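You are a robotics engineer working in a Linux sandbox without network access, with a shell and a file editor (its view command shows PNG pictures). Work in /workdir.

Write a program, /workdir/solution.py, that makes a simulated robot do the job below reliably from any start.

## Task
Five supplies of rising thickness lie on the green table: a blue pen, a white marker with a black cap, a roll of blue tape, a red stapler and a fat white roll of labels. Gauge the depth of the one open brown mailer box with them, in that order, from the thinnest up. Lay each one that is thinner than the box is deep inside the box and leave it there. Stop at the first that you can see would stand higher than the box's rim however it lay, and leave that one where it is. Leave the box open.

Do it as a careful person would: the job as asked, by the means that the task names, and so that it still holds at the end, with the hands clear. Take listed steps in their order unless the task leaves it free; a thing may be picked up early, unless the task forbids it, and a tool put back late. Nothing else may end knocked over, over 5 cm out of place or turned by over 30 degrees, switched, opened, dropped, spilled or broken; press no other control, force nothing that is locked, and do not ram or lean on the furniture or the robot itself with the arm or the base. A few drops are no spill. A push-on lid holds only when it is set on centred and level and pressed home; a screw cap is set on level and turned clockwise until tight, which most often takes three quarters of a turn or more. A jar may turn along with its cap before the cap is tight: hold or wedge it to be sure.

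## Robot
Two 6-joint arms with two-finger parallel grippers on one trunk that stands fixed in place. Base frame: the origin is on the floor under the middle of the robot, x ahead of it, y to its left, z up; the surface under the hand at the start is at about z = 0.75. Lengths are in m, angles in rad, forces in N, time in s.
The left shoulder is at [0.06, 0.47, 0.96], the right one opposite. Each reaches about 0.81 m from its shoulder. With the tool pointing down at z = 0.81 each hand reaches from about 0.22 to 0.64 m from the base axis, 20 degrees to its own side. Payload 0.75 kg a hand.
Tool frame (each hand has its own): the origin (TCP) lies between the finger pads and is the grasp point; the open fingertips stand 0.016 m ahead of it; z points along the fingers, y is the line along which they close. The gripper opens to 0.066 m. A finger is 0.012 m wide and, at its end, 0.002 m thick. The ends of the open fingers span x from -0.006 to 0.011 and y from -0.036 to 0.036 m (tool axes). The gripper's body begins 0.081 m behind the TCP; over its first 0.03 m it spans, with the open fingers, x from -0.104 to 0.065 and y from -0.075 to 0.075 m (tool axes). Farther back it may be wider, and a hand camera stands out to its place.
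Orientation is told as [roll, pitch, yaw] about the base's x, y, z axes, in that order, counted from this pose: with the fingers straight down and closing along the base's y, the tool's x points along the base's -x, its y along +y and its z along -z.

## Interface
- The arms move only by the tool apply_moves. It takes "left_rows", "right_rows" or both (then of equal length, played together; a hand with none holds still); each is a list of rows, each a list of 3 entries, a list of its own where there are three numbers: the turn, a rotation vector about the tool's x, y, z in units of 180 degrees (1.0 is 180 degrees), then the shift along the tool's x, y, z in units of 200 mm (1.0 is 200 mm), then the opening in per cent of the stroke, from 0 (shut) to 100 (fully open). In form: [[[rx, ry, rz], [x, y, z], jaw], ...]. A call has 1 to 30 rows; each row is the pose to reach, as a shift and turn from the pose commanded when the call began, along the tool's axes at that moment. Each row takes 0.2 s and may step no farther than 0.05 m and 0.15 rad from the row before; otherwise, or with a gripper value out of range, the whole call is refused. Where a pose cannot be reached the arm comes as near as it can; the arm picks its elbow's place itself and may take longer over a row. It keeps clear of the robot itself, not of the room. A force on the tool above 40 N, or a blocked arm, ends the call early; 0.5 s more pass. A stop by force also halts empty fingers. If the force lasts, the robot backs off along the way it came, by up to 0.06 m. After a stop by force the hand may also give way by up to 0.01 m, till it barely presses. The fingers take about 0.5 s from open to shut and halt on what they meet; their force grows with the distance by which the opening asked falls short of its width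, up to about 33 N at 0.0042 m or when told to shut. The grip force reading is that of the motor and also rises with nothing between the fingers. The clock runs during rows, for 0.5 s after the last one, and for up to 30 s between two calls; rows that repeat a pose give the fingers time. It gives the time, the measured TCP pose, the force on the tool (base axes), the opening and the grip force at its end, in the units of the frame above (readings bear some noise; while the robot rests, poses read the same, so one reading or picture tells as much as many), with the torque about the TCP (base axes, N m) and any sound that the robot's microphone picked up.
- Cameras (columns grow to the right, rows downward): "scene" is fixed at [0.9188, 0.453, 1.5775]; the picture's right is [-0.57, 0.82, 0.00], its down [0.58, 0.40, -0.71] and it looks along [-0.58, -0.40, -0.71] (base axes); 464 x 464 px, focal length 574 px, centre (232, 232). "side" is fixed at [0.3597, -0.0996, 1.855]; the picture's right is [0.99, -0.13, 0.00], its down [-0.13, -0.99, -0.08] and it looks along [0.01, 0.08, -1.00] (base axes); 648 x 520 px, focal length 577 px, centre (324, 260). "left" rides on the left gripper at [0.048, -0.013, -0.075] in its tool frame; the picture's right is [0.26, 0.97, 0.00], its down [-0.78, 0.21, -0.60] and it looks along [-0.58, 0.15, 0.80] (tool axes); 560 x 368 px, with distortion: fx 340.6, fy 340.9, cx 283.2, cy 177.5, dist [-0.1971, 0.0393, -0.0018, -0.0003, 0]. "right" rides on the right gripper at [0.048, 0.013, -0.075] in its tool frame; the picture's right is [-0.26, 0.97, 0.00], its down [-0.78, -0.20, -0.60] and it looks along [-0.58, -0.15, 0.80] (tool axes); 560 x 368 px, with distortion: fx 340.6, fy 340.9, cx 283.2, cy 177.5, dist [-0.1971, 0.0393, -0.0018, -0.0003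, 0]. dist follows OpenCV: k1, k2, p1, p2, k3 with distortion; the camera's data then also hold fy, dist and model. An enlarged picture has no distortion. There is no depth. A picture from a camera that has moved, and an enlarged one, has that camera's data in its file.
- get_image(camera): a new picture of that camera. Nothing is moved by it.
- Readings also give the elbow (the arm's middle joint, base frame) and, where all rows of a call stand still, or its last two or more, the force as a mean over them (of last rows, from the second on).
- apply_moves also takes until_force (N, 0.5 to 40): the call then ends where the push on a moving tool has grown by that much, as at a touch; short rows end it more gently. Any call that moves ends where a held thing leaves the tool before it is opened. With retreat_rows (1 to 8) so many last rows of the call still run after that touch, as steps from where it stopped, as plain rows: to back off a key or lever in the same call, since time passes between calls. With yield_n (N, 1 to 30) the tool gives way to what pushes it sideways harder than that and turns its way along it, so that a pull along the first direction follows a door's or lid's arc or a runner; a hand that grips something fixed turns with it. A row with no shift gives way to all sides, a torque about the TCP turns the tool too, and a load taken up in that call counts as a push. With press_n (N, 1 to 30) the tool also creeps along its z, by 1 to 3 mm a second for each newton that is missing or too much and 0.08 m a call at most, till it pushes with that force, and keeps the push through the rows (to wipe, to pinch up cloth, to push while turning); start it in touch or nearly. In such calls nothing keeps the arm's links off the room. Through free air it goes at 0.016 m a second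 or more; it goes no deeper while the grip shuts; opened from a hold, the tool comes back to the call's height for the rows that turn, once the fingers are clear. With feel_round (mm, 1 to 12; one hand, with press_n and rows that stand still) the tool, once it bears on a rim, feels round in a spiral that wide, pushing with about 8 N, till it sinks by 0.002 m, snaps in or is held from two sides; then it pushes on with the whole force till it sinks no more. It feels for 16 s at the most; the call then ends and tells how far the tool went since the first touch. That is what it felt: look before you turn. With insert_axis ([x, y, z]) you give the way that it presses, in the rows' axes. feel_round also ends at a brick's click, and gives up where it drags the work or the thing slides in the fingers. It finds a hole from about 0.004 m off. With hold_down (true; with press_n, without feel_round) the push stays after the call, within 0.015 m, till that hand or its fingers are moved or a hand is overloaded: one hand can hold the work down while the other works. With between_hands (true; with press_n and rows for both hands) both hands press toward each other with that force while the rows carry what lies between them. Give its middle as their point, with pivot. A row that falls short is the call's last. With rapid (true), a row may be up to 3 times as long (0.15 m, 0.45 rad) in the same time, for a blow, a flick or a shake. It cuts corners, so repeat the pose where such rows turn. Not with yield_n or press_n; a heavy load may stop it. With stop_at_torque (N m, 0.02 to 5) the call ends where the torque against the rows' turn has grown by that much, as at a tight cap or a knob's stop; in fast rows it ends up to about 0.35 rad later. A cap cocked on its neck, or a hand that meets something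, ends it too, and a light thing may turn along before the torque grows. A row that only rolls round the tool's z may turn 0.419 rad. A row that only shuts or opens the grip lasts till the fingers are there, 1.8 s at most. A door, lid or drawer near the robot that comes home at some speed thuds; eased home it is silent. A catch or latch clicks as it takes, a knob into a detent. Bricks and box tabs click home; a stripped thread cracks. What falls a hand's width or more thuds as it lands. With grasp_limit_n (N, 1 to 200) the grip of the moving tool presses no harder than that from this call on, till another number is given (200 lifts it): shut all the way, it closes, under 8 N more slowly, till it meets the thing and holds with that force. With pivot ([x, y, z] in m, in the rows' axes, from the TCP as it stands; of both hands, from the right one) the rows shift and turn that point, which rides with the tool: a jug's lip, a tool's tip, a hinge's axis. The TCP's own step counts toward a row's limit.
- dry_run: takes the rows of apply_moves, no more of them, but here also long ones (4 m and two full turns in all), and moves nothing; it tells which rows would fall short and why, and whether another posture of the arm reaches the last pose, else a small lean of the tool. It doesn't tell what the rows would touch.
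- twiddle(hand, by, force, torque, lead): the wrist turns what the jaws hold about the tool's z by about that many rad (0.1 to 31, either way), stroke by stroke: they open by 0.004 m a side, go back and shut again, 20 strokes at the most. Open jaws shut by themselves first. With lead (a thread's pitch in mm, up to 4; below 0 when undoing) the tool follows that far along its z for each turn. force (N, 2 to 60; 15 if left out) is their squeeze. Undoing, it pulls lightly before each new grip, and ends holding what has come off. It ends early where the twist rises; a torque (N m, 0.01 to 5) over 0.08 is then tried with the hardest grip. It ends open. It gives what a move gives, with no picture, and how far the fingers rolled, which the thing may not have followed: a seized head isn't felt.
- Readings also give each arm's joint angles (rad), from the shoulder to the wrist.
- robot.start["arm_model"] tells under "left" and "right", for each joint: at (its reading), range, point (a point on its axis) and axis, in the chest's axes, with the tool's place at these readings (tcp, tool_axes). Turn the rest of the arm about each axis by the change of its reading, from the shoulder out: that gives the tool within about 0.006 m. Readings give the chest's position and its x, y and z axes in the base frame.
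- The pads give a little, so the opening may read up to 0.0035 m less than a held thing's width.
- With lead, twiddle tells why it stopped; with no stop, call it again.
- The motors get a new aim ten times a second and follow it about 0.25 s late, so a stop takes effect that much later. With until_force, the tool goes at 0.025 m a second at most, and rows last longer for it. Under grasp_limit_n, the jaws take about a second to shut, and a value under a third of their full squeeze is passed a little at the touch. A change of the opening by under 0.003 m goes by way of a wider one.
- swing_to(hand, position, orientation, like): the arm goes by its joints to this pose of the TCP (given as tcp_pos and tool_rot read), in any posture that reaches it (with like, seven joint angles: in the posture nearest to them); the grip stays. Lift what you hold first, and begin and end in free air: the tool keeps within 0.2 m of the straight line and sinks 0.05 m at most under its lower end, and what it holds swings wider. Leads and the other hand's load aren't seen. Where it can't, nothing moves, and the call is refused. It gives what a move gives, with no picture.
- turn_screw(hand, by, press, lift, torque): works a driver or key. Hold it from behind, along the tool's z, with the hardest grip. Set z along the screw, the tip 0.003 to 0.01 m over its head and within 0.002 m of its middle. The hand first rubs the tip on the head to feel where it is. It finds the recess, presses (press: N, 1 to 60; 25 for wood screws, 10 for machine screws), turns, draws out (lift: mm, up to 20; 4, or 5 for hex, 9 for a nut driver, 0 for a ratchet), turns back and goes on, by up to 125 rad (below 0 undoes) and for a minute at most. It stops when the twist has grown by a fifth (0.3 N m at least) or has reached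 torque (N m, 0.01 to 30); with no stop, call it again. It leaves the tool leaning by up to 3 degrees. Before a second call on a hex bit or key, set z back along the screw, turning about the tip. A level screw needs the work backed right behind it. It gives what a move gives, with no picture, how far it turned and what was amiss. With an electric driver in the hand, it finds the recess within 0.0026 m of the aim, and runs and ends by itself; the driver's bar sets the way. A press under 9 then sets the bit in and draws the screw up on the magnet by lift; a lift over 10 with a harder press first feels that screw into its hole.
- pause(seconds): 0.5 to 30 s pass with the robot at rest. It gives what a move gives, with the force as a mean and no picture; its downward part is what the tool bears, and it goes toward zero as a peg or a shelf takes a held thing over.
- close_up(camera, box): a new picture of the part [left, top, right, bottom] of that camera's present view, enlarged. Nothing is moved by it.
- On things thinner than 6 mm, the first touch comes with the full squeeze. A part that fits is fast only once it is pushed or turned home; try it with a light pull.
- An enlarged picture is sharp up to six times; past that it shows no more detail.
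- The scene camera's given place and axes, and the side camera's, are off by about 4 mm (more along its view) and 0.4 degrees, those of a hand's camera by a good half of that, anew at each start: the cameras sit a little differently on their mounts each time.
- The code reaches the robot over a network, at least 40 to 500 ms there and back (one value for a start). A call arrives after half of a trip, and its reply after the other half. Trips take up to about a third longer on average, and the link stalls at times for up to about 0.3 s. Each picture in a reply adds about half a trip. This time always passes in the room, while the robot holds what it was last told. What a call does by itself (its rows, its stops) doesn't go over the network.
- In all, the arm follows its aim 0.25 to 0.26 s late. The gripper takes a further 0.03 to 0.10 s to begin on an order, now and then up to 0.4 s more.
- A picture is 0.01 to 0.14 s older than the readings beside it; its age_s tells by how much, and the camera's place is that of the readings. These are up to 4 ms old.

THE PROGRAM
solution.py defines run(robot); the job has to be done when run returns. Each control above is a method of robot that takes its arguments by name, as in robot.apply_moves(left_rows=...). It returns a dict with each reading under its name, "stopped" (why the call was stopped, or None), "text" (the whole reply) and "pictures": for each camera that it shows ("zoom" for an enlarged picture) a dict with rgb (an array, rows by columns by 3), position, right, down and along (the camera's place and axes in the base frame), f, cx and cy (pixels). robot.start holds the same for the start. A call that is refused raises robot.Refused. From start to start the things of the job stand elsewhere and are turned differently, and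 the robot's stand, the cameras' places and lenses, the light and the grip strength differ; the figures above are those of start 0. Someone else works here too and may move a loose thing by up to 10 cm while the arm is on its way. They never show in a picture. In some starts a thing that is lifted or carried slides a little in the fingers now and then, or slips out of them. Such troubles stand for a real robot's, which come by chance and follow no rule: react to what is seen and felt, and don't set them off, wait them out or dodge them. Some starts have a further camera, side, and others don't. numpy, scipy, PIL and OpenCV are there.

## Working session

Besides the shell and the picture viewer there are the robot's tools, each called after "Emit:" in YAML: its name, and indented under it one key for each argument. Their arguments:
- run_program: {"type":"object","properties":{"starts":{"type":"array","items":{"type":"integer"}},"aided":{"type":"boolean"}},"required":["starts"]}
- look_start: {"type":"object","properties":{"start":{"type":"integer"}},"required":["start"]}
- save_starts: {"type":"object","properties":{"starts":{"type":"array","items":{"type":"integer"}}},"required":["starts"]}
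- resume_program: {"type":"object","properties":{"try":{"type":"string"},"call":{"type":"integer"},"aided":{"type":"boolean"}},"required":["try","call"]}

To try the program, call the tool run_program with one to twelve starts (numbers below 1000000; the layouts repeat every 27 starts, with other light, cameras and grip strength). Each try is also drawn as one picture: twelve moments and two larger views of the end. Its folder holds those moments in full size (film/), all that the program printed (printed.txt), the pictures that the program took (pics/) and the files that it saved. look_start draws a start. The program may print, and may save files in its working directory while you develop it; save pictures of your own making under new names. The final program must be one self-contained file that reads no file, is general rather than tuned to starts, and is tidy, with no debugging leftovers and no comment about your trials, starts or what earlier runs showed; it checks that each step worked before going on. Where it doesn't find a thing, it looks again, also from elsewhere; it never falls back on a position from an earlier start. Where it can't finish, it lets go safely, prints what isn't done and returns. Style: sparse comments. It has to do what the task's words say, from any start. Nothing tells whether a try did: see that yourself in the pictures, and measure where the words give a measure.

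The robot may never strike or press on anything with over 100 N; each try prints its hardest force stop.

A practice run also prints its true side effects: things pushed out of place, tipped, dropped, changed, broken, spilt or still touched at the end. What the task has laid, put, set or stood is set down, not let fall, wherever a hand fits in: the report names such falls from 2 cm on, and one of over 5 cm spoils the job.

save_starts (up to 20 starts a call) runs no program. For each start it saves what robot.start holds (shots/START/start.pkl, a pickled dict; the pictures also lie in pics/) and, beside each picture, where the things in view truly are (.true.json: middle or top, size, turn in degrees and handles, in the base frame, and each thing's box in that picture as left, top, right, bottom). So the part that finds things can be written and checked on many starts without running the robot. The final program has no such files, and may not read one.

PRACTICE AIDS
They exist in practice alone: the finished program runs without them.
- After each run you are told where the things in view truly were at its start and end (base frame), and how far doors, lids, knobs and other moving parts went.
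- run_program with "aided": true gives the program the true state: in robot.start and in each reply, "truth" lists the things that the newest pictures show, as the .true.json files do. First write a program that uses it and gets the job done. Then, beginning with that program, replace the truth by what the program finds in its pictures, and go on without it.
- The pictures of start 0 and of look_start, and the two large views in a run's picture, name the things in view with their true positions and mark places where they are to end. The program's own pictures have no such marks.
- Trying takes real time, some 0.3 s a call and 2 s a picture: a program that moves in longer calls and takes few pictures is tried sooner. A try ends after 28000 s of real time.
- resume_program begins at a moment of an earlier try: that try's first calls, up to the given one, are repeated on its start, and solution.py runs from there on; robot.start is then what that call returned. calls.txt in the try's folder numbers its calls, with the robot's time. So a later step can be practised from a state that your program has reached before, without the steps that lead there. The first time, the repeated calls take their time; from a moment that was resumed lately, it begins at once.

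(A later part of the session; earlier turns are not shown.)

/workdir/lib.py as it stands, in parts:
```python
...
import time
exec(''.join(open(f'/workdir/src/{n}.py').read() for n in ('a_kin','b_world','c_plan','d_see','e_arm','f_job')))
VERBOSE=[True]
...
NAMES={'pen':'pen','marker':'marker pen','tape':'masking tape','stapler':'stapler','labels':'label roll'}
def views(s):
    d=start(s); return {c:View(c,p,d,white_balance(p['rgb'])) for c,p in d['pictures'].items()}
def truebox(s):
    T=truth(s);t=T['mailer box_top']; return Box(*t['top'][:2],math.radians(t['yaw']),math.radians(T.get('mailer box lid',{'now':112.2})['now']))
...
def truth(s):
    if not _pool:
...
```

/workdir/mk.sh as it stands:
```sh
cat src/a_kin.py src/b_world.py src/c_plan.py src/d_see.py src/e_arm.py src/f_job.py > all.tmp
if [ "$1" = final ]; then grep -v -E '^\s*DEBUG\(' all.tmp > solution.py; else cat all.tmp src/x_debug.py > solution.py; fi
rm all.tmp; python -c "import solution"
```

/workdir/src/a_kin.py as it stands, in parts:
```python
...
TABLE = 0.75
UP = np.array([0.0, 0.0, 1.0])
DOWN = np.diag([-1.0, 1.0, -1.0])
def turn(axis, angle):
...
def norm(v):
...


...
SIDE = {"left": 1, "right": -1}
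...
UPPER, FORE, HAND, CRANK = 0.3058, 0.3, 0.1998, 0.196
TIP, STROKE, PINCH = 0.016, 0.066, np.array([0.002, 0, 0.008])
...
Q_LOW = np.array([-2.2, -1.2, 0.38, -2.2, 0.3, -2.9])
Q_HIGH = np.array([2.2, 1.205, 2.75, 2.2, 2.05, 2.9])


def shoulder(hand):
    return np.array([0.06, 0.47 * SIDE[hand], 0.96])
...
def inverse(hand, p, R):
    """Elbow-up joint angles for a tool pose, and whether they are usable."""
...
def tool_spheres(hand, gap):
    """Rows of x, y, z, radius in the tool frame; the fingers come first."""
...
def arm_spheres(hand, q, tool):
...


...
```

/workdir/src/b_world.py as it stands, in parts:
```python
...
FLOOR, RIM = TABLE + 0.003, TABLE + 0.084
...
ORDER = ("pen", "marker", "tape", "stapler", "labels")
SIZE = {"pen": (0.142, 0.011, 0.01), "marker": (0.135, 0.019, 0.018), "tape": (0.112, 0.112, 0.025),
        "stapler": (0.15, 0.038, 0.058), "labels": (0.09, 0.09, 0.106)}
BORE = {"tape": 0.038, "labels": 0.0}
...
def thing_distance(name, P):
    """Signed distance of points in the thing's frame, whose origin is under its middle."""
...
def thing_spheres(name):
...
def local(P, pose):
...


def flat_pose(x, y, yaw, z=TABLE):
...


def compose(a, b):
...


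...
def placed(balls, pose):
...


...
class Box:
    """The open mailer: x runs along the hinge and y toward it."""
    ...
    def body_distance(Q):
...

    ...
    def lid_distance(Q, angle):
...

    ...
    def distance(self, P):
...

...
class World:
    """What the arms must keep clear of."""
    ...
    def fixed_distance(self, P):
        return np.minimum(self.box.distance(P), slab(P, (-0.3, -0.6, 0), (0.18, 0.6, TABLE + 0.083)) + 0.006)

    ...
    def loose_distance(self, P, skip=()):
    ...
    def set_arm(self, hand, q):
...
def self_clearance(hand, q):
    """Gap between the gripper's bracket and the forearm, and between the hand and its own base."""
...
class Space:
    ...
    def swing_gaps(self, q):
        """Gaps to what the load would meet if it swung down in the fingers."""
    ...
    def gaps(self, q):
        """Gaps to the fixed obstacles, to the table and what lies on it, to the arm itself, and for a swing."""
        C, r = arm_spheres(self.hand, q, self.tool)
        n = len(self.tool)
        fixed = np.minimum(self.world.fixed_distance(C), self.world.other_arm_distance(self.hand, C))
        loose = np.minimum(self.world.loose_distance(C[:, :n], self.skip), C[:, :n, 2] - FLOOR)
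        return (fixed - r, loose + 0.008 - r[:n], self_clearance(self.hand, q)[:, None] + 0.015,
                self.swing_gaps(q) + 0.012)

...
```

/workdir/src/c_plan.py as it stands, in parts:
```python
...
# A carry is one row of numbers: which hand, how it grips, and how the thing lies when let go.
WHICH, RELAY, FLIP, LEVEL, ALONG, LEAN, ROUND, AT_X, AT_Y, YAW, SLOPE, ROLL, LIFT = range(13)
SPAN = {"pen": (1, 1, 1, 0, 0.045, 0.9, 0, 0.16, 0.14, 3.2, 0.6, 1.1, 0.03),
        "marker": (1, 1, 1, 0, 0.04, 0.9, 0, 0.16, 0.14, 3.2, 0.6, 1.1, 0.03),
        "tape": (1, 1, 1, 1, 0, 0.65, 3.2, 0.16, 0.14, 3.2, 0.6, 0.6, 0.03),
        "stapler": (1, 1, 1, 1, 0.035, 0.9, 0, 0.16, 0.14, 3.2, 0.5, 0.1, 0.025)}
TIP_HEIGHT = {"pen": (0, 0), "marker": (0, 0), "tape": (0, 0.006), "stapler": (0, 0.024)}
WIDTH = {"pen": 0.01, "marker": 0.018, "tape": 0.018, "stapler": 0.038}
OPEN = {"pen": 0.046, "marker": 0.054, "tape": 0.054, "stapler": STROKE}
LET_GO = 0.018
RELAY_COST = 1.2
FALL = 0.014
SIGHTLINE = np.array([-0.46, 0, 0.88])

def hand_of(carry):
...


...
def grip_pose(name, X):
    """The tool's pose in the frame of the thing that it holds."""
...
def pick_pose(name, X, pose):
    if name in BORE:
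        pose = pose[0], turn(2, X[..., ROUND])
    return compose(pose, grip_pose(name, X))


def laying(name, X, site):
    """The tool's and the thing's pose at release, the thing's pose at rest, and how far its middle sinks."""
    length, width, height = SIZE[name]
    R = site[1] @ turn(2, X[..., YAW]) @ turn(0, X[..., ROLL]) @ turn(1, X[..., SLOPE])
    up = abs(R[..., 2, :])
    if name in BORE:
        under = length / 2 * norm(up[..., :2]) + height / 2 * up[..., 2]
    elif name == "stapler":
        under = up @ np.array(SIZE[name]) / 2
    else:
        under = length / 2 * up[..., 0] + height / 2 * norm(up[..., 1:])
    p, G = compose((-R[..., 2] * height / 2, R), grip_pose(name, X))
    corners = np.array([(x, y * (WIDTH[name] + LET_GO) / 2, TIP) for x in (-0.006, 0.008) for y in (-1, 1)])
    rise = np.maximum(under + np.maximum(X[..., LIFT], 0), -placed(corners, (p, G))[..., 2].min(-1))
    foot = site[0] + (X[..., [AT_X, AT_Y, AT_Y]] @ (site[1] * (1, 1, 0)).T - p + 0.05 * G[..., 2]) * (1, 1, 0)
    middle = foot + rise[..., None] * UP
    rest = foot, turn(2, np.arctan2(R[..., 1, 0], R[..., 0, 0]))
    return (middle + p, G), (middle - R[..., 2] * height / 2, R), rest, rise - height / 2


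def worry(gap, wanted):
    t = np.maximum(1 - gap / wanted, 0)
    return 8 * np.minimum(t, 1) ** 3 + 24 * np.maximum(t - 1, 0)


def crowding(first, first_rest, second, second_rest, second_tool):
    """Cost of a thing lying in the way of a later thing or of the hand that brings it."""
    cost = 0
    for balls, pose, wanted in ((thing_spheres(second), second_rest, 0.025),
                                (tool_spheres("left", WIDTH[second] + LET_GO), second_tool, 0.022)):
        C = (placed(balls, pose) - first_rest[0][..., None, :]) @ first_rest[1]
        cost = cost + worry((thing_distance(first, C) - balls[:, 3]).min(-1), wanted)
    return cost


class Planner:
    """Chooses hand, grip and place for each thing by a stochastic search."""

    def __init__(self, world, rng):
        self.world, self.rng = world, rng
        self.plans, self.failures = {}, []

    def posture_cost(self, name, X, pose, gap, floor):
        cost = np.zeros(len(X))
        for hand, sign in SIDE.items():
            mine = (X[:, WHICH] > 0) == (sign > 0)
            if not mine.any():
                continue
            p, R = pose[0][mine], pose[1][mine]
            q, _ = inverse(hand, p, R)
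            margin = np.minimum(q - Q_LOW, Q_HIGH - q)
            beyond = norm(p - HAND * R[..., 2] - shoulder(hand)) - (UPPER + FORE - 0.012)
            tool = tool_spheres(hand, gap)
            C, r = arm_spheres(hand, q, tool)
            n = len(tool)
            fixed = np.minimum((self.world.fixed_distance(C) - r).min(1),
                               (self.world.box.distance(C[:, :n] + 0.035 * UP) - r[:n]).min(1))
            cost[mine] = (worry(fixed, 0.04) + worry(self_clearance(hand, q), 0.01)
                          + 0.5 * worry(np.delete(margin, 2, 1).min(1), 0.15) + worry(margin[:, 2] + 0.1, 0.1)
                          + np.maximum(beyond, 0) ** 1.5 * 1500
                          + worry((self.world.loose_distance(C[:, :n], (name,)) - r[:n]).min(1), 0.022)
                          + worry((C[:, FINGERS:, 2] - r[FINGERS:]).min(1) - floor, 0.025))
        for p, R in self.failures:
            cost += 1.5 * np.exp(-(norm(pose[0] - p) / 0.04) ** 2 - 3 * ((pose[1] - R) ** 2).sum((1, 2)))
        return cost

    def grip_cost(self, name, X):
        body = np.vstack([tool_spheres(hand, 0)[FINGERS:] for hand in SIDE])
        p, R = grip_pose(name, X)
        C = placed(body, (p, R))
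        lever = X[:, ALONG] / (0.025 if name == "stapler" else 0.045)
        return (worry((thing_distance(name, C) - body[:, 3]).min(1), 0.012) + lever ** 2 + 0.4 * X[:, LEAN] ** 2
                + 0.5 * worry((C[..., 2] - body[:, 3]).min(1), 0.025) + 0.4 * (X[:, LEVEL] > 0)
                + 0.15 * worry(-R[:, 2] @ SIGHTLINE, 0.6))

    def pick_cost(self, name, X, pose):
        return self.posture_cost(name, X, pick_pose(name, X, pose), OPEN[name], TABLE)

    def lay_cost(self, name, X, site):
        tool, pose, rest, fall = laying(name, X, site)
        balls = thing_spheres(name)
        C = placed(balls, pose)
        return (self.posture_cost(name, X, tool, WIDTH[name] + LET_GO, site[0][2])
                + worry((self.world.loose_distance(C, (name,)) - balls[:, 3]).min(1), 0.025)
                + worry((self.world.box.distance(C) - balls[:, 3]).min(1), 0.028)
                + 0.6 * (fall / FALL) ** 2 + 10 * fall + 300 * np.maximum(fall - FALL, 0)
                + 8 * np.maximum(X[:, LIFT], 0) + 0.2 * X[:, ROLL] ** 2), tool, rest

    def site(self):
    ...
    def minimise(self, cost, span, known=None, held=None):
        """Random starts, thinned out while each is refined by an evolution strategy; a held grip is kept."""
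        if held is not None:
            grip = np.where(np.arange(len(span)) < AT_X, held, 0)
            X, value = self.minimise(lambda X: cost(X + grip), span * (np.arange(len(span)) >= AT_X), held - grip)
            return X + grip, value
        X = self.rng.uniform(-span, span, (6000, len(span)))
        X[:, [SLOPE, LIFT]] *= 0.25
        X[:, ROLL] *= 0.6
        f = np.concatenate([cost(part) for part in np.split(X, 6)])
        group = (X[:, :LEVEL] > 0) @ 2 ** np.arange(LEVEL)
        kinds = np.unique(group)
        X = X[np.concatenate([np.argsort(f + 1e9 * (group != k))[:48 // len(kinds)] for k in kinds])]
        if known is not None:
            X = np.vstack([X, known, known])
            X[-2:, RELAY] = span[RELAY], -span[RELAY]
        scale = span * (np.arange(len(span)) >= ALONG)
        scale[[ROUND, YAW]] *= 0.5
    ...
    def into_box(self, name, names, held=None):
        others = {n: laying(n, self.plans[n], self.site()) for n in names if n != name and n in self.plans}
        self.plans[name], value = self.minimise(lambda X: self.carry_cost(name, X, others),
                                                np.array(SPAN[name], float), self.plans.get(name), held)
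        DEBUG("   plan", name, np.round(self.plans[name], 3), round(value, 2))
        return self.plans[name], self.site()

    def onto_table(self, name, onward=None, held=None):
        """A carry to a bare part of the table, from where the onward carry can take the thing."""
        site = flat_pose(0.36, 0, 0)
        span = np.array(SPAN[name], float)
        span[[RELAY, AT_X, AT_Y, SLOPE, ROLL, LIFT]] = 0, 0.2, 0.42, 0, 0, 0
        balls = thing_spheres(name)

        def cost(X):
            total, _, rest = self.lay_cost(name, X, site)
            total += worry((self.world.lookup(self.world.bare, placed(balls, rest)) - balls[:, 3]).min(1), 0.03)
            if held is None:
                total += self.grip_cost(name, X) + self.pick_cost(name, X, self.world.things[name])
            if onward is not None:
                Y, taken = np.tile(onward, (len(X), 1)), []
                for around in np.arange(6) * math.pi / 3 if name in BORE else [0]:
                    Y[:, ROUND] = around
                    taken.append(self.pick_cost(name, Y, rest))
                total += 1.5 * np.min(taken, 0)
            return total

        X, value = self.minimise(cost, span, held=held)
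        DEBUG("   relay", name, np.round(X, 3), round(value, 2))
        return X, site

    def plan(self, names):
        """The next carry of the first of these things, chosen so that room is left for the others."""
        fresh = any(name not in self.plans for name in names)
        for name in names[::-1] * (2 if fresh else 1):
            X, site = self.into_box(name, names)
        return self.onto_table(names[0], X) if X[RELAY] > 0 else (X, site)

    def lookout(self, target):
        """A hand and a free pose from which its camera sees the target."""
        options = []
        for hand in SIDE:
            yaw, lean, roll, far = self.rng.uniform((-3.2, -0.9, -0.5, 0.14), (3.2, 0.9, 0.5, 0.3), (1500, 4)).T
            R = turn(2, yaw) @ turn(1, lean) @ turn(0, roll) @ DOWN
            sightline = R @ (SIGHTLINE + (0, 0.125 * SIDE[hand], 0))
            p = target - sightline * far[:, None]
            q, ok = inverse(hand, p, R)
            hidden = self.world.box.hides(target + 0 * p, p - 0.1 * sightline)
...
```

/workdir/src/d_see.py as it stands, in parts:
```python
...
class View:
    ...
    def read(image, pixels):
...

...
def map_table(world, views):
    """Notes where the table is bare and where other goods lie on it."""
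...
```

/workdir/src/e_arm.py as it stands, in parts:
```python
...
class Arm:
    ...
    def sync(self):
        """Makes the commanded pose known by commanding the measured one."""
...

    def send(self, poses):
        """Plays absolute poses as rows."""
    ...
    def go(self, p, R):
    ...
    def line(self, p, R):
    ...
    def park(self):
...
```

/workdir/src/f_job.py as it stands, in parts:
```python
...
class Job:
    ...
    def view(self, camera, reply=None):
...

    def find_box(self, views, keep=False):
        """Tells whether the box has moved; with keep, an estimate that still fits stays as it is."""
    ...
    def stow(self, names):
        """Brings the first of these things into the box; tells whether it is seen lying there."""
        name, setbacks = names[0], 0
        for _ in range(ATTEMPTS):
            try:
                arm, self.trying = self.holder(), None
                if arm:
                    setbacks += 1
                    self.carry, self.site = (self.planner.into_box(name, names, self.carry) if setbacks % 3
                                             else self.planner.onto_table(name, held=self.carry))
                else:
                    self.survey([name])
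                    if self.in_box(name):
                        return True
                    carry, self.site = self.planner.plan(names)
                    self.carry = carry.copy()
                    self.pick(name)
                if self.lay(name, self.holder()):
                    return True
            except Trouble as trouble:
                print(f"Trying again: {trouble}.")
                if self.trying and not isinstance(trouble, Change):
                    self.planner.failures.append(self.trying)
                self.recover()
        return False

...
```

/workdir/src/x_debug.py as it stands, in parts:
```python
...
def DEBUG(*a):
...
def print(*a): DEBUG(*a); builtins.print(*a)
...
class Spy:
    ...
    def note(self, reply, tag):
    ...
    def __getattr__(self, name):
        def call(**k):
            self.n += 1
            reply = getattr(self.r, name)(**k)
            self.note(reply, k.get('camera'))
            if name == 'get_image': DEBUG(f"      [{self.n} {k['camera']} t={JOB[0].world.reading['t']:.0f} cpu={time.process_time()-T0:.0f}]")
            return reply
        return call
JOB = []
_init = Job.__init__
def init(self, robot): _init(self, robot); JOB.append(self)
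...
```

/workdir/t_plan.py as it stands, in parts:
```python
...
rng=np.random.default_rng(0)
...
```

View /workdir/v/c2.png

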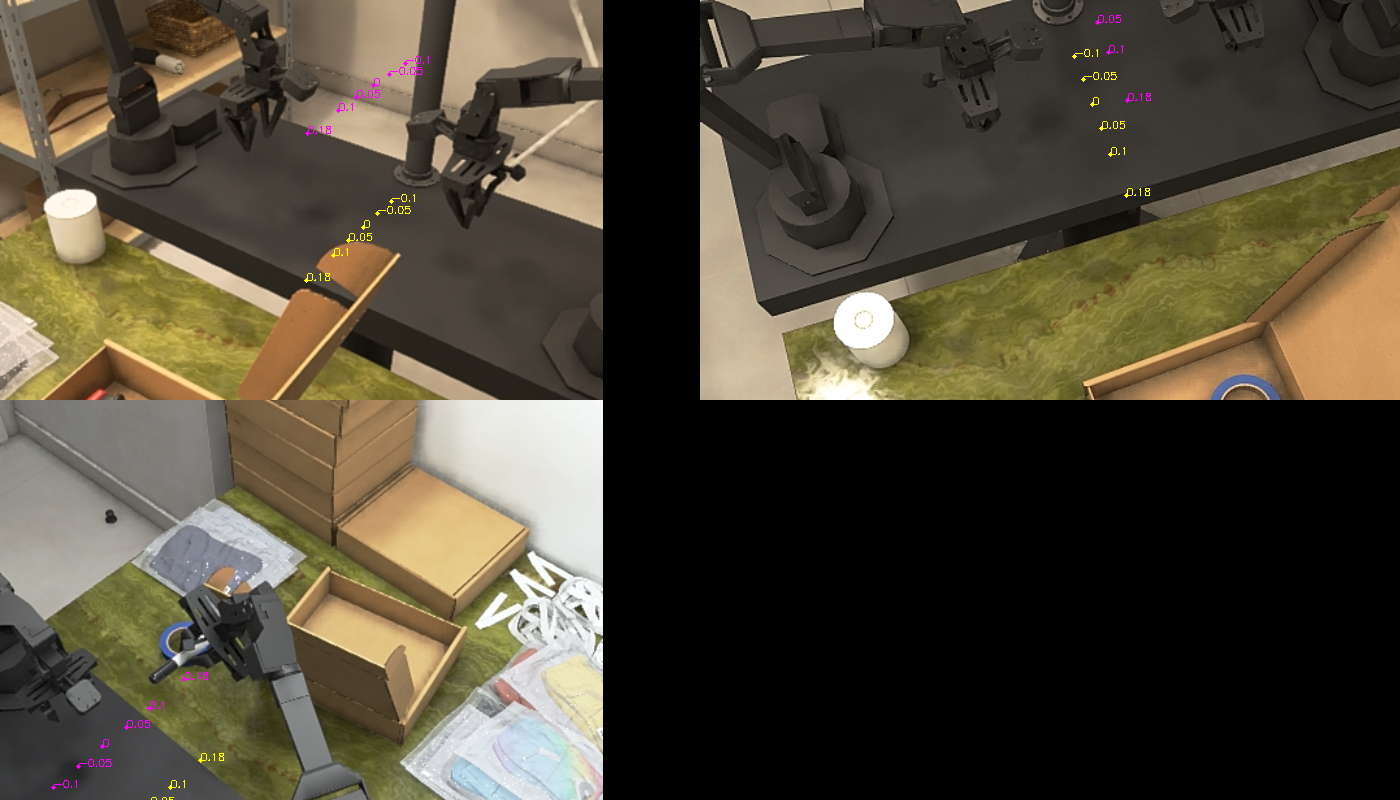

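```bash
cd /workdir; cp -r src src_014; python - <<'E'
import re
def sub(f,a,b):
    s=open(f).read(); assert s.count(a)==1,(f,a,s.count(a)); open(f,'w').write(s.replace(a,b))
P='src/c_plan.py'
sub(P,'''WHICH, RELAY, FLIP, LEVEL, ALONG, LEAN, ROUND, AT_X, AT_Y, YAW, SLOPE, ROLL, LIFT = range(13)
SPAN = {"pen": (1, 1, 1, 0, 0.045, 0.9, 0, 0.16, 0.14, 3.2, 0.6, 1.1, 0.03),
        "marker": (1, 1, 1, 0, 0.04, 0.9, 0, 0.16, 0.14, 3.2, 0.6, 1.1, 0.03),
        "tape": (1, 1, 1, 1, 0, 0.65, 3.2, 0.16, 0.14, 3.2, 0.6, 0.6, 0.03),
        "stapler": (1, 1, 1, 1, 0.035, 0.9, 0, 0.16, 0.14, 3.2, 0.5, 0.1, 0.025)}''',
'''WHICH, RELAY, FLIP, LEVEL, ALONG, LEAN, ROUND, TILT, AT_X, AT_Y, YAW, SLOPE, ROLL = range(13)
SPAN = {"pen": (1, 1, 1, 0, 0.05, 0.8, 0, 0.2, 0.16, 0.14, 3.2, 0.8, 1.1),
        "marker": (1, 1, 1, 0, 0.045, 0.8, 0, 0.25, 0.16, 0.14, 3.2, 0.8, 1.1),
        "tape": (1, 1, 1, 1, 0, 0.65, 3.2, 0.2, 0.16, 0.14, 3.2, 0.7, 0.6),
        "stapler": (1, 1, 1, 1, 0.035, 0.8, 0, 0.15, 0.16, 0.14, 3.2, 0.6, 0.1)}''')
sub(P,'FALL = 0.014\n','')
sub(P,'''    return compose(pose, grip_pose(name, X))
''','''    p, R = grip_pose(name, X)
    tip, R = p + TIP * R[..., 2], turn(0, X[..., TILT]) @ R
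    return compose(pose, (tip + abs(X[..., TILT, None]) * OPEN[name] / 2 * UP - TIP * R[..., 2], R))
''')
a=open(P).read(); i=a.index('def laying'); j=a.index('def worry')
a=a[:i]+'''def laying(name, X, site):
    """The tool's and the thing's pose at release, with its low end down, and the pose in which it settles."""
    length, width, height = SIZE[name]
    R = site[1] @ turn(2, X[..., YAW]) @ turn(0, X[..., ROLL]) @ turn(1, X[..., SLOPE])
    uphill = -R[..., 2] * (1, 1, 0) if name in BORE else R[..., 0] * R[..., 2:, 0] * (1, 1, 0)
    uphill /= norm(uphill)[..., None] + 1e-9
    sine = norm(R[..., 2, :2]) if name in BORE else abs(R[..., 2, 0])
    cosine = np.sqrt(1 - sine ** 2)
    under = length / 2 * sine + height / 2 * cosine
    p, G = compose((-R[..., 2] * height / 2, R), grip_pose(name, X))
    corners = np.array([(x, y * (WIDTH[name] + LET_GO) / 2, TIP) for x in (-0.006, 0.008) for y in (-1, 1)])
    rise = np.maximum(under, -placed(corners, (p, G))[..., 2].min(-1))
    foot = site[0] + (X[..., [AT_X, AT_Y, AT_Y]] @ (site[1] * (1, 1, 0)).T - p + 0.05 * G[..., 2]) * (1, 1, 0)
    middle = foot + rise[..., None] * UP
    rest = (foot + uphill * (length / 2 * (1 - cosine) + height / 2 * sine)[..., None] * 0.8,
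            turn(2, np.arctan2(R[..., 1, 0], R[..., 0, 0])))
    return (middle + p, G), (middle - R[..., 2] * height / 2, R), rest, rise - height / 2


'''+a[j:]
open(P,'w').write(a)
sub(P,'''                          + 0.5 * worry(np.delete(margin, 2, 1).min(1), 0.15) + worry(margin[:, 2] + 0.1, 0.1)
                          + np.maximum(beyond, 0) ** 1.5 * 1500
''','''                          + 0.5 * worry(np.delete(margin, 2, 1).min(1), 0.15) + worry(Q_HIGH[2] + 0.1 - q[:, 2], 0.1)
                          + worry(q[:, 2] - STRETCHED, 0.24) + 300 * np.maximum(beyond, 0)
''')
sub(P,"(UPPER + FORE - 0.012)","(UPPER + FORE)")
sub(P,'''        return self.posture_cost(name, X, pick_pose(name, X, pose), OPEN[name], TABLE)
''','''        return self.posture_cost(name, X, pick_pose(name, X, pose), OPEN[name], TABLE) + 5 * abs(X[:, TILT])
''')
sub(P,'''        tool, pose, rest, fall = laying(name, X, site)
        balls = thing_spheres(name)
        C = placed(balls, pose)
        return (self.posture_cost(name, X, tool, WIDTH[name] + LET_GO, site[0][2])
                + worry((self.world.loose_distance(C, (name,)) - balls[:, 3]).min(1), 0.025)
                + worry((self.world.box.distance(C) - balls[:, 3]).min(1), 0.028)
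                + 0.6 * (fall / FALL) ** 2 + 10 * fall + 300 * np.maximum(fall - FALL, 0)
                + 8 * np.maximum(X[:, LIFT], 0) + 0.2 * X[:, ROLL] ** 2), tool, rest
''','''        tool, pose, rest, sink = laying(name, X, site)
        balls = thing_spheres(name)
        C, r = np.hstack([placed(balls, pose), placed(balls, rest)]), np.tile(balls[:, 3], 2)
        return (self.posture_cost(name, X, tool, WIDTH[name] + LET_GO, site[0][2])
                + worry((self.world.loose_distance(C, (name,)) - r).min(1), 0.03)
                + worry((self.world.box.distance(C) - r).min(1), 0.028)
                + np.interp(sink, (0, 0.014, 0.038, 0.14), (0, 0.6, 3, 50)) + 0.2 * X[:, ROLL] ** 2), tool, rest
''')
sub(P,'''        X[:, [SLOPE, LIFT]] *= 0.25
        X[:, ROLL] *= 0.6
''','''        X[:, [TILT, SLOPE, ROLL]] *= self.rng.uniform(size=(len(X), 3))
''')
sub(P,'''        span[[RELAY, AT_X, AT_Y, SLOPE, ROLL, LIFT]] = 0, 0.2, 0.42, 0, 0, 0''','''        span[[RELAY, AT_X, AT_Y, SLOPE, ROLL]] = 0, 0.2, 0.42, 0, 0''')
sub(P,'''                Y, taken = np.tile(onward, (len(X), 1)), []
''','''                Y, taken = np.tile(onward, (len(X), 1)), []
                Y[:, TILT] = 0
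''')
sub(P,'''wanted in ((thing_spheres(second), second_rest, 0.025),''','''wanted in ((thing_spheres(second), second_rest, 0.035),''')
sub(P,'''        return self.plans[name], self.site()

''','''        return self.plans[name], value

''')
sub(P,'''        for name in names[::-1] * (2 if fresh else 1):
            X, site = self.into_box(name, names)
        return self.onto_table(names[0], X) if X[RELAY] > 0 else (X, site)
''','''        for name in names[::-1] * (2 if fresh else 1):
            X, _ = self.into_box(name, names)
        return self.onto_table(names[0], X) if X[RELAY] > 0 else (X, self.site())

    def replan(self, names, held):
        """Another way for a held thing: into the box if its grip suits that, else back to the table."""
        before = self.plans[names[0]]
        X, value = self.into_box(names[0], names, held)
        if value < max(4, self.values[names[0]] + 2):
            return X, self.site()
        self.plans[names[0]] = before
        return self.onto_table(names[0], before, held)
''')
sub(P,"self.plans, self.failures = {}, []","self.plans, self.values, self.failures = {}, {}, []")
sub(P,"            X, _ = self.into_box(name, names)","            X, self.values[name] = self.into_box(name, names)")
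sub('src/a_kin.py','Q_HIGH = np.array([2.2, 1.205, 2.75, 2.2, 2.05, 2.9])\n','Q_HIGH = np.array([2.2, 1.205, 2.75, 2.2, 2.05, 2.9])\n# With the elbow straighter than this, joint friction alone reads as enough force to halt the arm.\nSTRETCHED = 0.6\n')
sub('src/b_world.py','''        return (fixed - r, loose + 0.008 - r[:n], self_clearance(self.hand, q)[:, None] + 0.015,
                self.swing_gaps(q) + 0.012)''','''        own = np.c_[self_clearance(self.hand, q) + 0.015, 0.2 * (q[:, 2] - STRETCHED)]
        return fixed - r, loose + 0.008 - r[:n], own, self.swing_gaps(q) + 0.012''')
sub('src/b_world.py',"TABLE + 0.083)) + 0.006)","TABLE + 0.083)) + 0.003)")
J='src/f_job.py'
sub(J,'''                    self.carry, self.site = (self.planner.into_box(name, names, self.carry) if setbacks % 3
''','''                    self.carry, self.site = (self.planner.replan(names, self.carry) if setbacks % 3
''')
sub('src/x_debug.py','''            self.note(reply, k.get('camera'))
''','''            self.note(reply, k.get('camera'))
            if name != 'get_image':
                for l in reply['text'].split('\\n'):
                    if not l.startswith(('left_', 'right_', 't:', 'chest', 'stops so', 'truth')) and 'joints allow' not in l: DEBUG('   TEXT', self.n, l[:300])
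''')
E
cat t_job.py; cat t_plan.py
```

```text
from lib import *
class Fake:
    Refused=KeyError
    def __init__(s,d): s.start=d
    def get_image(s,camera): return s.start
for s in map(int,sys.argv[1:]):
    j=Job(Fake(start(s))); t=time.time()
    j.find_box([j.view(c,j.robot.start) for c in j.gains]); print(time.time()-t)
    V=[j.view(c) for c in j.fixed]; j.find_box(V); print(time.time()-t)
    print(j.spot(V,ORDER)); print(time.time()-t); map_table(j.world,V); print(time.time()-t)
    T=truth(s)
    for n in ORDER:
        if n not in j.world.things and NAMES[n] in T: j.world.things[n]=flat_pose(*T[NAMES[n]]['centre'][:2],math.radians(T[NAMES[n]]['yaw']))
    X,site=j.planner.plan(list(ORDER[:4])); print(time.time()-t)
    X=X.copy();X[RELAY]=0; j.planner.into_box('pen',list(ORDER[:4]),X); j.planner.onto_table('pen',held=X); print(time.time()-t)
    print(j.planner.lookout(np.array([.3,-.4,TABLE]))); print(time.time()-t)
    for a in j.arms.values():
        side=SIDE[a.hand]; q=inverse(a.hand,np.array([0.05, 0.2 * side, 0.97]), turn(2, -side * math.pi / 2) @ DOWN)[0]
        sp=a.space(); P=route(sp,a.q,q,j.rng); print(sp.clearances(resample(P,.003)).min(0),time.time()-t)
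    cv2.imwrite('v/map.png',cv2.resize(np.dstack([j.world.clutter<0,j.world.bare>0,j.world.clutter<0]).astype(np.uint8)[::-1,::-1]*200,None,fx=3,fy=3))
from dev import *
import time
for f in ['a_kin','b_world','c_plan','x_truth']: exec(open(f'src/{f}.py').read())
np.set_printoptions(precision=2,suppress=True,linewidth=200)
rng=np.random.default_rng(0)
for s in [int(a) for a in sys.argv[1:]]:
    d=start(s); W=World(); from_truth(W,list(truth(s).values()))
    for h in SIDE: W.set_arm(h,inverse(h,np.array([0.05,0.2*SIDE[h],0.97]),turn(2,-SIDE[h]*1.57)@DOWN)[0])
    P=Planner(W,rng); t=time.time(); names=list(ORDER[:4]); P.plan(names); print('==',s,round(time.time()-t,1))
    for n in names:
        X=P.plans[n]; h=hand_of(X); tool,pose,rest,fall=laying(n,X,P.site()); q,ok=inverse(h,*tool)
        C,r=arm_spheres(h,q[None],tool_spheres(h,WIDTH[n]+LET_GO)); cl=(W.box.distance(C)-r).min()
        pc=P.pick_cost(n,X[None],W.things[n])[0]
        out=f'{n:8s}{h:6s} clear {cl*1000:4.0f} fall {fall*1000:3.0f} ok {int(ok)} e {q[2]:.2f} total {P.carry_cost(n,X[None],{})[0]:5.2f} grip {P.grip_cost(n,X[None])[0]:4.2f} pick {pc:6.2f} lv {int(X[LEVEL]>0)} u {X[ALONG]*1000:3.0f} lean {X[LEAN]:.2f} sl {X[SLOPE]:.2f} ro {X[ROLL]:.2f} lift {max(X[LIFT],0)*1000:.0f}'
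        if X[RELAY]>0:
            t=time.time(); Y,v,site=P.relay(n,X); out+=f' RELAY {hand_of(Y)} {v:.2f} {laying(n,Y,site)[2][0][:2]} {time.time()-t:.0f}s'
        print(out,flush=True)
        W.things[n]=rest
```

```bash
cd /workdir; cat > t_plan.py <<'E'
from lib import *
import lib
VERBOSE[0]=False
rng=np.random.default_rng(0)
for s in [int(a) for a in sys.argv[1:]]:
    W=World(); W.box=truebox(s); T=truth(s)
    for n in ORDER:
        if NAMES[n] in T: W.things[n]=flat_pose(*T[NAMES[n]]['centre'][:2],math.radians(T[NAMES[n]]['yaw']))
    V=views(s); map_table(W,[V['side'],V['scene']])
    for h in SIDE: W.set_arm(h,inverse(h,np.array([0.05,0.2*SIDE[h],0.97]),turn(2,-SIDE[h]*1.57)@DOWN)[0])
    P=Planner(W,rng); t=time.time(); names=list(ORDER[:4]); print('==',s,np.degrees(W.box.state[2]).round())
    for k,n in enumerate(names):
        Y,site=P.plan(names[k:])
        X=P.plans[n]; h=hand_of(X); tool,pose,rest,sink=laying(n,X,P.site()); q,ok=inverse(h,*tool)
        C,r=arm_spheres(h,q[None],tool_spheres(h,WIDTH[n]+LET_GO)); Q=local(C[0],W.box.pose); Q[:,0]=abs(Q[:,0])
        a=(Box.body_distance(Q)-r).min(); b=(Box.lid_distance(Q,W.box.state[3])-r).min()
        B=thing_spheres(n); gap=(placed(B,pose)[:,2]-B[:,3]).min()-FLOOR; near=(W.loose_distance(placed(B,rest),(n,))-B[:,3]).min()
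        pc=P.pick_cost(n,Y[None],W.things[n])[0]
        print(f'{n:8s}{h:6s} wall {a*1e3:3.0f} lid {b*1e3:3.0f} sink {sink*1e3:3.0f} gap {gap*1e3:2.0f} near {near*1e3:3.0f} e {q[2]:.2f} val {P.values[n]:5.2f} lv {int(X[LEVEL]>0)} u {X[ALONG]*1000:3.0f} lean {X[LEAN]:5.2f} sl {X[SLOPE]:5.2f} ro {X[ROLL]:5.2f} | pick {pc:5.2f} tilt {Y[TILT]:5.2f} {"RELAY" if X[RELAY]>0 else ""}',flush=True)
        W.things[n]=rest
    print('   time',round(time.time()-t))
E
(timeout 570 python t_plan.py 3 20 17 19 0 > v/h1.txt 2>&1 &) ; timeout 570 python t_plan.py 9 25 26 18 4 > v/h2.txt 2>&1; sleep 8; cat v/h1.txt v/h2.txt
```

```text
== 3 89.0
pen     right  wall   8 lid  23 sink  49 gap  2 near  42 e 0.76 val 16.60 lv 0 u  50 lean -0.07 sl -0.80 ro  0.12 | pick  0.00 tilt -0.00 RELAY
marker  right  wall  19 lid  17 sink  38 gap  4 near  56 e 0.72 val 13.33 lv 0 u  45 lean -0.15 sl -0.66 ro  0.25 | pick  0.00 tilt  0.00 RELAY
tape    left   wall   6 lid  20 sink  31 gap  5 near  24 e 0.77 val  8.60 lv 1 u   0 lean -0.52 sl -0.37 ro  0.53 | pick  0.02 tilt -0.00 
stapler right  wall   9 lid  23 sink  37 gap  7 near  19 e 0.77 val  8.40 lv 1 u -11 lean  0.39 sl  0.60 ro -0.10 | pick  0.00 tilt  0.00 
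   time 18
== 20 100.0
pen     left   wall  19 lid  26 sink  37 gap  2 near 182 e 0.77 val  9.09 lv 0 u -50 lean  0.29 sl  0.61 ro  0.38 | pick  0.62 tilt -0.11 
marker  left   wall  27 lid  32 sink  37 gap  4 near  19 e 0.81 val  7.90 lv 0 u -40 lean  0.35 sl  0.62 ro  0.24 | pick  1.08 tilt -0.11 RELAY
tape    left   wall  14 lid  28 sink  33 gap  5 near  72 e 0.78 val  7.17 lv 1 u   0 lean -0.03 sl  0.70 ro -0.01 | pick  0.05 tilt  0.01 
stapler left   wall  21 lid  35 sink  22 gap  5 near  17 e 0.87 val  5.01 lv 1 u   4 lean -0.68 sl -0.32 ro -0.06 | pick  1.15 tilt  0.12 RELAY
   time 18
== 17 89.0
pen     left   wall   8 lid  22 sink  38 gap  2 near  70 e 0.83 val 10.72 lv 0 u  39 lean -0.51 sl -0.59 ro  0.21 | pick  1.61 tilt  0.20 RELAY
marker  left   wall  12 lid  23 sink  35 gap  3 near  58 e 0.80 val  9.34 lv 0 u -45 lean  0.28 sl  0.63 ro  0.43 | pick  0.93 tilt -0.10 RELAY
tape    right  wall   4 lid  18 sink  24 gap  4 near  26 e 0.77 val 10.28 lv 1 u   0 lean  0.64 sl  0.17 ro  0.44 | pick  2.18 tilt -0.20 RELAY
stapler left   wall  16 lid  30 sink  27 gap  6 near  22 e 0.80 val  5.77 lv 1 u  -7 lean  0.43 sl  0.40 ro  0.04 | pick  0.00 tilt  0.00 RELAY
   time 21
== 19 2.0
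pen     right  wall  19 lid 108 sink  13 gap  1 near  88 e 0.80 val  4.44 lv 0 u  42 lean -0.42 sl -0.19 ro  0.24 | pick  0.27 tilt -0.00 RELAY
marker  right  wall  26 lid  52 sink  24 gap  3 near  29 e 0.83 val  3.46 lv 0 u  14 lean  0.64 sl -0.64 ro -0.91 | pick  0.39 tilt  0.00 
tape    right  wall  28 lid 119 sink  21 gap  4 near  53 e 0.86 val  3.64 lv 1 u   0 lean -0.53 sl -0.17 ro -0.38 | pick  0.00 tilt  0.00 RELAY
stapler right  wall  27 lid 130 sink   5 gap  1 near  24 e 0.80 val  1.11 lv 1 u   4 lean  0.38 sl  0.06 ro  0.02 | pick  0.01 tilt -0.00 
   time 20
== 0 6.0
pen     right  wall  18 lid  42 sink  16 gap  1 near  80 e 0.79 val  4.10 lv 0 u -15 lean -0.67 sl  0.28 ro  0.57 | pick  0.00 tilt  0.00 RELAY
marker  right  wall  18 lid  91 sink  19 gap  2 near  83 e 0.79 val  2.88 lv 0 u   4 lean -0.15 sl -0.29 ro  0.01 | pick  0.00 tilt  0.00 
tape    right  wall  26 lid 125 sink  36 gap  6 near  29 e 0.80 val  5.85 lv 0 u   0 lean -0.04 sl -0.70 ro -0.42 | pick  0.00 tilt  0.00 RELAY
== 9 95.0
pen     left   wall -13 lid   1 sink  12 gap  1 near  95 e 0.77 val 19.69 lv 0 u   7 lean -0.31 sl -0.18 ro -0.26 | pick  0.77 tilt  0.15 
marker  right  wall  -4 lid  10 sink  38 gap  4 near 138 e 0.73 val 16.11 lv 0 u  45 lean  0.02 sl -0.77 ro  0.57 | pick  0.49 tilt -0.10 
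tape    left   wall  19 lid  16 sink  38 gap  5 near  48 e 0.70 val 13.76 lv 1 u   0 lean -0.02 sl -0.69 ro  0.57 | pick  0.01 tilt  0.00 
stapler left   wall   7 lid  21 sink  37 gap  7 near  13 e 0.77 val 11.59 lv 1 u  -0 lean -0.41 sl -0.60 ro  0.07 | pick  0.07 tilt -0.00 RELAY
   time 16
== 25 101.0
pen     left   wall  13 lid  27 sink  38 gap  2 near 138 e 0.77 val  8.20 lv 0 u -17 lean  0.22 sl  0.60 ro -0.26 | pick  0.07 tilt  0.00 RELAY
marker  right  wall   9 lid  23 sink  38 gap  4 near  54 e 0.82 val  9.19 lv 0 u  45 lean -0.26 sl -0.66 ro  0.26 | pick  2.31 tilt -0.25 RELAY
tape    left   wall  19 lid  33 sink  37 gap  6 near  52 e 0.78 val  7.60 lv 1 u   0 lean -0.19 sl -0.70 ro  0.46 | pick  0.02 tilt  0.00 
stapler left   wall  19 lid  34 sink  22 gap  5 near  16 e 0.78 val  5.21 lv 1 u  -0 lean -0.42 sl -0.32 ro  0.10 | pick  0.00 tilt -0.00 RELAY
   time 19
== 26 87.0
pen     right  wall  21 lid  36 sink  37 gap  2 near 141 e 0.79 val  5.81 lv 0 u  39 lean -0.16 sl -0.58 ro  0.17 | pick  0.58 tilt  0.02 RELAY
marker  left   wall  14 lid  28 sink  14 gap  2 near  45 e 0.91 val  4.25 lv 0 u   4 lean -0.32 sl -0.22 ro  0.27 | pick  4.35 tilt  0.25 RELAY
tape    left   wall  18 lid  32 sink  15 gap  3 near  50 e 1.14 val  2.55 lv 0 u   0 lean -0.65 sl -0.25 ro  0.13 | pick  0.00 tilt -0.00 
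stapler left   wall  23 lid  37 sink  13 gap  3 near  25 e 0.96 val  2.88 lv 1 u  -1 lean  0.47 sl  0.19 ro -0.00 | pick  0.01 tilt  0.00 RELAY
   time 19
== 18 5.0
pen     right  wall  27 lid  81 sink   5 gap  0 near 173 e 0.87 val  2.72 lv 0 u   0 lean  0.65 sl  0.08 ro -0.26 | pick  0.00 tilt -0.00 
marker  right  wall  12 lid  93 sink  15 gap  2 near  74 e 0.80 val  4.55 lv 0 u  -2 lean -0.26 sl -0.25 ro -0.43 | pick  0.00 tilt -0.00 
tape    right  wall  27 lid  44 sink  14 gap  3 near  19 e 0.82 val  3.46 lv 0 u   0 lean  0.59 sl  0.23 ro  0.14 | pick  0.00 tilt -0.00 RELAY
stapler right  wall  31 lid  69 sink   5 gap  1 near  18 e 0.83 val  1.55 lv 1 u   8 lean  0.51 sl -0.07 ro  0.09 | pick  0.01 tilt  0.00 
   time 18
== 4 -176.0
pen     left   wall  25 lid  83 sink  13 gap  1 near 131 e 0.81 val  1.81 lv 0 u  19 lean -0.02 sl  0.19 ro -0.13 | pick  0.07 tilt -0.00 
marker  left   wall  29 lid  54 sink  14 gap  2 near  87 e 0.86 val  1.57 lv 0 u -29 lean  0.43 sl  0.24 ro  0.49 | pick  0.10 tilt -0.00 
tape    left   wall  29 lid 130 sink  19 gap  4 near  31 e 0.84 val  1.57 lv 0 u   0 lean  0.39 sl  0.21 ro -0.29 | pick  0.00 tilt  0.00 
stapler left   wall  35 lid  73 sink   1 gap  0 near  27 e 0.86 val  1.38 lv 0 u   3 lean  0.47 sl  0.00 ro -0.00 | pick  0.00 tilt  0.00 RELAY
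   time 15
```

```bash
cd /workdir; cat > ed.py <<'E'
def sub(f,a,b):
    s=open(f).read(); assert s.count(a)==1,(f,a,s.count(a)); open(f,'w').write(s.replace(a,b))
def between(f,a,b,new):
    s=open(f).read(); i=s.index(a); j=s.index(b,i); open(f,'w').write(s[:i]+new+s[j:])
K,W,P,S,A,J,X=['/workdir/src/'+n+'.py' for n in ('a_kin','b_world','c_plan','d_see','e_arm','f_job','x_debug')]
E
python - <<'E'
import sys; sys.path.insert(0,'/workdir')
from ed import *
between(P,'def crowding','class Planner','''def overlap(name, gap):
    """Cost of a thing coming to lie near others in the box; only the stapler would tip over on them."""
    return worry(gap, 0.035) if name == "stapler" else 0.15 * worry(np.maximum(gap, -0.005), 0.03)


def crowding(first, first_rest, second, second_rest, second_tool):
    """Cost of a thing lying in the way of a later thing or of the hand that brings it."""
    def gap(balls, pose):
        C = (placed(balls, pose) - first_rest[0][..., None, :]) @ first_rest[1]
        return (thing_distance(first, C) - balls[:, 3]).min(-1)

    return (overlap(second, gap(thing_spheres(second), second_rest))
            + worry(gap(tool_spheres("left", WIDTH[second] + LET_GO), second_tool), 0.022))


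''')
sub(P,'''        return (self.posture_cost(name, X, tool, WIDTH[name] + LET_GO, site[0][2])
                + worry((self.world.loose_distance(C, (name,)) - r).min(1), 0.03)
''','''        gap = (self.world.loose_distance(C, (name,)) - r).min(1)
        return (self.posture_cost(name, X, tool, WIDTH[name] + LET_GO, site[0][2])
                + (overlap(name, gap) if site[0][2] > TABLE else worry(gap, 0.03))
''')
E
(timeout 570 python t_plan.py 3 20 17 19 0 > v/h1.txt 2>&1 &) ; timeout 570 python t_plan.py 9 25 26 18 4 > v/h2.txt 2>&1; sleep 12; cat v/h1.txt v/h2.txt
```

```text
== 3 89.0
pen     right  wall  16 lid  18 sink  38 gap  2 near  82 e 0.73 val 12.41 lv 0 u  50 lean -0.23 sl -0.60 ro  0.26 | pick  0.00 tilt  0.00 RELAY
marker  left   wall   5 lid  19 sink  38 gap  4 near  80 e 0.75 val 12.99 lv 0 u  45 lean -0.06 sl -0.71 ro -0.43 | pick  0.00 tilt -0.00 RELAY
tape    left   wall   7 lid  21 sink  34 gap  5 near -17 e 0.77 val 10.06 lv 1 u   0 lean -0.39 sl -0.52 ro  0.51 | pick  0.00 tilt -0.00 
stapler right  wall   9 lid  23 sink  36 gap  7 near  28 e 0.79 val  8.11 lv 1 u  17 lean -0.46 sl -0.58 ro  0.10 | pick  0.00 tilt -0.00 
   time 18
== 20 100.0
pen     left   wall  23 lid  28 sink  37 gap  2 near 183 e 0.79 val  7.31 lv 0 u  44 lean -0.28 sl -0.62 ro -0.39 | pick  0.18 tilt -0.03 
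marker  left   wall  19 lid  34 sink  38 gap  4 near 109 e 0.80 val  7.59 lv 0 u  17 lean -0.12 sl -0.63 ro  0.14 | pick  1.08 tilt -0.11 RELAY
tape    left   wall  15 lid  29 sink  33 gap  5 near -18 e 0.78 val  7.68 lv 1 u   0 lean -0.03 sl  0.70 ro -0.00 | pick  0.04 tilt  0.01 
stapler left   wall  19 lid  33 sink  18 gap  4 near  26 e 0.85 val  4.48 lv 1 u   3 lean -0.70 sl -0.26 ro -0.09 | pick  1.15 tilt  0.12 RELAY
   time 17
== 17 89.0
pen     left   wall  18 lid  28 sink  37 gap  2 near 103 e 0.81 val 10.63 lv 0 u -50 lean  0.46 sl  0.58 ro  0.18 | pick  1.61 tilt  0.20 RELAY
marker  left   wall  20 lid  23 sink  37 gap  4 near  13 e 0.79 val  9.61 lv 0 u  45 lean -0.33 sl -0.65 ro -0.30 | pick  0.93 tilt -0.10 RELAY
tape    right  wall   4 lid  18 sink  24 gap  5 near  15 e 0.76 val 10.16 lv 1 u   0 lean  0.63 sl  0.18 ro  0.44 | pick  2.08 tilt -0.20 RELAY
stapler left   wall  18 lid  32 sink  33 gap  7 near  27 e 0.80 val  5.84 lv 1 u   7 lean -0.35 sl -0.51 ro  0.01 | pick  0.00 tilt -0.00 RELAY
   time 21
== 19 2.0
pen     right  wall  30 lid  90 sink   8 gap  1 near  67 e 0.92 val  4.18 lv 0 u  -0 lean  0.48 sl  0.14 ro  0.60 | pick  0.26 tilt -0.00 RELAY
marker  right  wall  25 lid  57 sink  24 gap  3 near  23 e 0.86 val  3.27 lv 0 u  16 lean  0.57 sl -0.64 ro -0.93 | pick  0.38 tilt  0.00 
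tape    right  wall  30 lid 114 sink  25 gap  5 near -10 e 0.85 val  5.74 lv 1 u   0 lean -0.30 sl -0.37 ro -0.33 | pick  0.00 tilt -0.00 RELAY
stapler right  wall  25 lid 125 sink   0 gap  0 near  27 e 0.81 val  1.11 lv 1 u   2 lean  0.40 sl  0.00 ro -0.02 | pick  0.01 tilt  0.00 
   time 19
== 0 6.0
pen     right  wall  26 lid  60 sink  25 gap  1 near  84 e 0.80 val  4.25 lv 0 u -36 lean -0.66 sl  0.47 ro  0.66 | pick  0.00 tilt  0.00 RELAY
marker  right  wall  18 lid  92 sink  17 gap  2 near  68 e 0.79 val  2.67 lv 0 u   3 lean -0.21 sl -0.26 ro -0.05 | pick  0.00 tilt  0.00 
tape    right  wall  27 lid 123 sink  35 gap  6 near  19 e 0.82 val  5.55 lv 0 u   0 lean -0.08 sl -0.64 ro -0.44 | pick  0.00 tilt  0.00 RELAY
stapler right  wall  29 lid  74 sink   1 gap  0 near  25 e 0.84 val  1.90 lv 1 u   7 lean  0.73 sl  0.01 ro -0.04 | pick  0.62 tilt -0.08 
   time 17
== 9 95.0
pen     left   wall  13 lid  15 sink  38 gap  2 near  94 e 0.72 val 15.46 lv 0 u -50 lean  0.31 sl  0.58 ro  0.11 | pick  0.01 tilt  0.00 
marker  right  wall -13 lid   1 sink  23 gap  3 near 127 e 0.90 val 18.06 lv 0 u  18 lean  0.77 sl -0.60 ro -0.90 | pick  0.04 tilt  0.01 
tape    left   wall  19 lid  16 sink  38 gap  5 near -10 e 0.71 val 15.03 lv 1 u   0 lean -0.03 sl -0.67 ro  0.58 | pick  0.01 tilt  0.00 
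stapler left   wall   7 lid  23 sink  37 gap  7 near  18 e 0.77 val 11.34 lv 1 u   8 lean -0.45 sl -0.60 ro  0.10 | pick  0.08 tilt -0.00 RELAY
   time 16
== 25 101.0
pen     right  wall   9 lid  23 sink  38 gap  2 near 120 e 0.80 val  8.20 lv 0 u -50 lean -0.01 sl  0.68 ro -0.52 | pick  0.07 tilt  0.00 
marker  left   wall  24 lid  33 sink  35 gap  3 near  57 e 0.80 val  8.22 lv 0 u  40 lean -0.38 sl -0.58 ro -0.12 | pick  2.31 tilt -0.25 RELAY
tape    left   wall  18 lid  32 sink  32 gap  5 near -18 e 0.79 val  6.77 lv 1 u   0 lean -0.44 sl -0.43 ro  0.51 | pick  0.00 tilt -0.00 
stapler left   wall  17 lid  34 sink  25 gap  6 near  24 e 0.79 val  5.23 lv 1 u  -0 lean -0.41 sl -0.37 ro  0.10 | pick  0.00 tilt  0.00 RELAY
   time 17
== 26 87.0
pen     left   wall  17 lid  31 sink  14 gap  1 near 147 e 1.12 val  5.46 lv 0 u  10 lean -0.61 sl -0.21 ro -0.27 | pick  0.04 tilt -0.00 RELAY
marker  left   wall  12 lid  27 sink  11 gap  1 near  90 e 1.01 val  4.77 lv 0 u   8 lean  0.66 sl -0.18 ro -0.45 | pick  4.38 tilt  0.25 RELAY
tape    left   wall  19 lid  33 sink  18 gap  4 near -10 e 1.12 val  4.24 lv 0 u   0 lean -0.65 sl -0.27 ro  0.20 | pick  0.01 tilt -0.00 
stapler left   wall  23 lid  37 sink  11 gap  3 near  26 e 0.91 val  2.97 lv 1 u   1 lean -0.49 sl -0.15 ro  0.00 | pick  0.03 tilt  0.00 RELAY
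   time 19
== 18 5.0
pen     right  wall  28 lid  73 sink   7 gap  1 near 129 e 0.86 val  3.26 lv 0 u   6 lean  0.61 sl -0.12 ro -0.65 | pick  0.00 tilt  0.00 
marker  right  wall  17 lid  89 sink  13 gap  2 near  91 e 0.81 val  2.52 lv 0 u   0 lean  0.27 sl  0.21 ro  0.30 | pick  0.00 tilt -0.00 
tape    right  wall  29 lid  47 sink  14 gap  3 near -10 e 0.81 val  4.93 lv 1 u   0 lean  0.59 sl  0.23 ro  0.13 | pick  0.00 tilt  0.00 RELAY
stapler right  wall  31 lid  61 sink   4 gap  1 near  26 e 0.82 val  1.10 lv 1 u   7 lean  0.50 sl -0.06 ro -0.00 | pick  0.00 tilt -0.00 
   time 18
== 4 -176.0
pen     left   wall  24 lid  88 sink  10 gap  1 near 145 e 0.83 val  1.25 lv 0 u -13 lean -0.09 sl -0.16 ro  0.30 | pick  0.04 tilt  0.00 
marker  left   wall  29 lid  57 sink  14 gap  2 near 114 e 0.86 val  1.56 lv 0 u -28 lean  0.41 sl  0.24 ro  0.52 | pick  0.11 tilt -0.00 
tape    left   wall  30 lid 133 sink  16 gap  3 near  19 e 0.84 val  1.73 lv 1 u   0 lean  0.57 sl  0.04 ro -0.30 | pick  0.00 tilt  0.00 
stapler left   wall  35 lid  75 sink   0 gap  0 near  28 e 0.84 val  1.41 lv 0 u   3 lean  0.45 sl -0.00 ro  0.00 | pick  0.00 tilt -0.00 RELAY
   time 14
```

```bash
cd /workdir; cat > src/x_short.py <<'E'


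def DEBUG(*a): pass
def CHECK(*a): return ''
def run(robot):
    job = Job(robot)
    job.find_box([job.view(c, robot.start) for c in job.gains]); job.world.clutter = np.ones(World.SHAPE)
    for arm in job.arms.values(): arm.park()
    arm = job.arms['right']; R = DOWN
    arm.go(np.array([0.1, -0.15, 0.9]), R)
    def show(tag): print(tag, arm.aim[0].round(3), arm.pose[0].round(3), [l for l in arm.reading['text'].split('\n') if not l.startswith(('left_', 'right_', 'chest', 'truth'))], [k for k in arm.reading if not k.startswith(('left_', 'right_', 'chest', 'truth'))])
    show('there')
    for z in (0.88, 0.86, 0.85, 0.84, 0.82, 0.9):
        try: arm.line(np.array([0.1, -0.15, z]), R)
        except Trouble as t: print(t)
        show(z)
    arm.sync(); arm.go(np.array([0.4, -0.3, 0.95]), R)
    p0, R0 = arm.aim
    arm.send([(p0 + np.array([0.02 * k, 0, 0]), R0) for k in range(1, 16)]); show('stretch')
    arm.send([(p0 + np.array([0.3 - 0.02 * k, 0, 0]), R0) for k in range(1, 8)]); show('back')
E
cat src/a_kin.py src/b_world.py src/c_plan.py src/d_see.py src/e_arm.py src/f_job.py src/x_short.py > solution.py; python -c "import solution"
```

```text
(no output)
```

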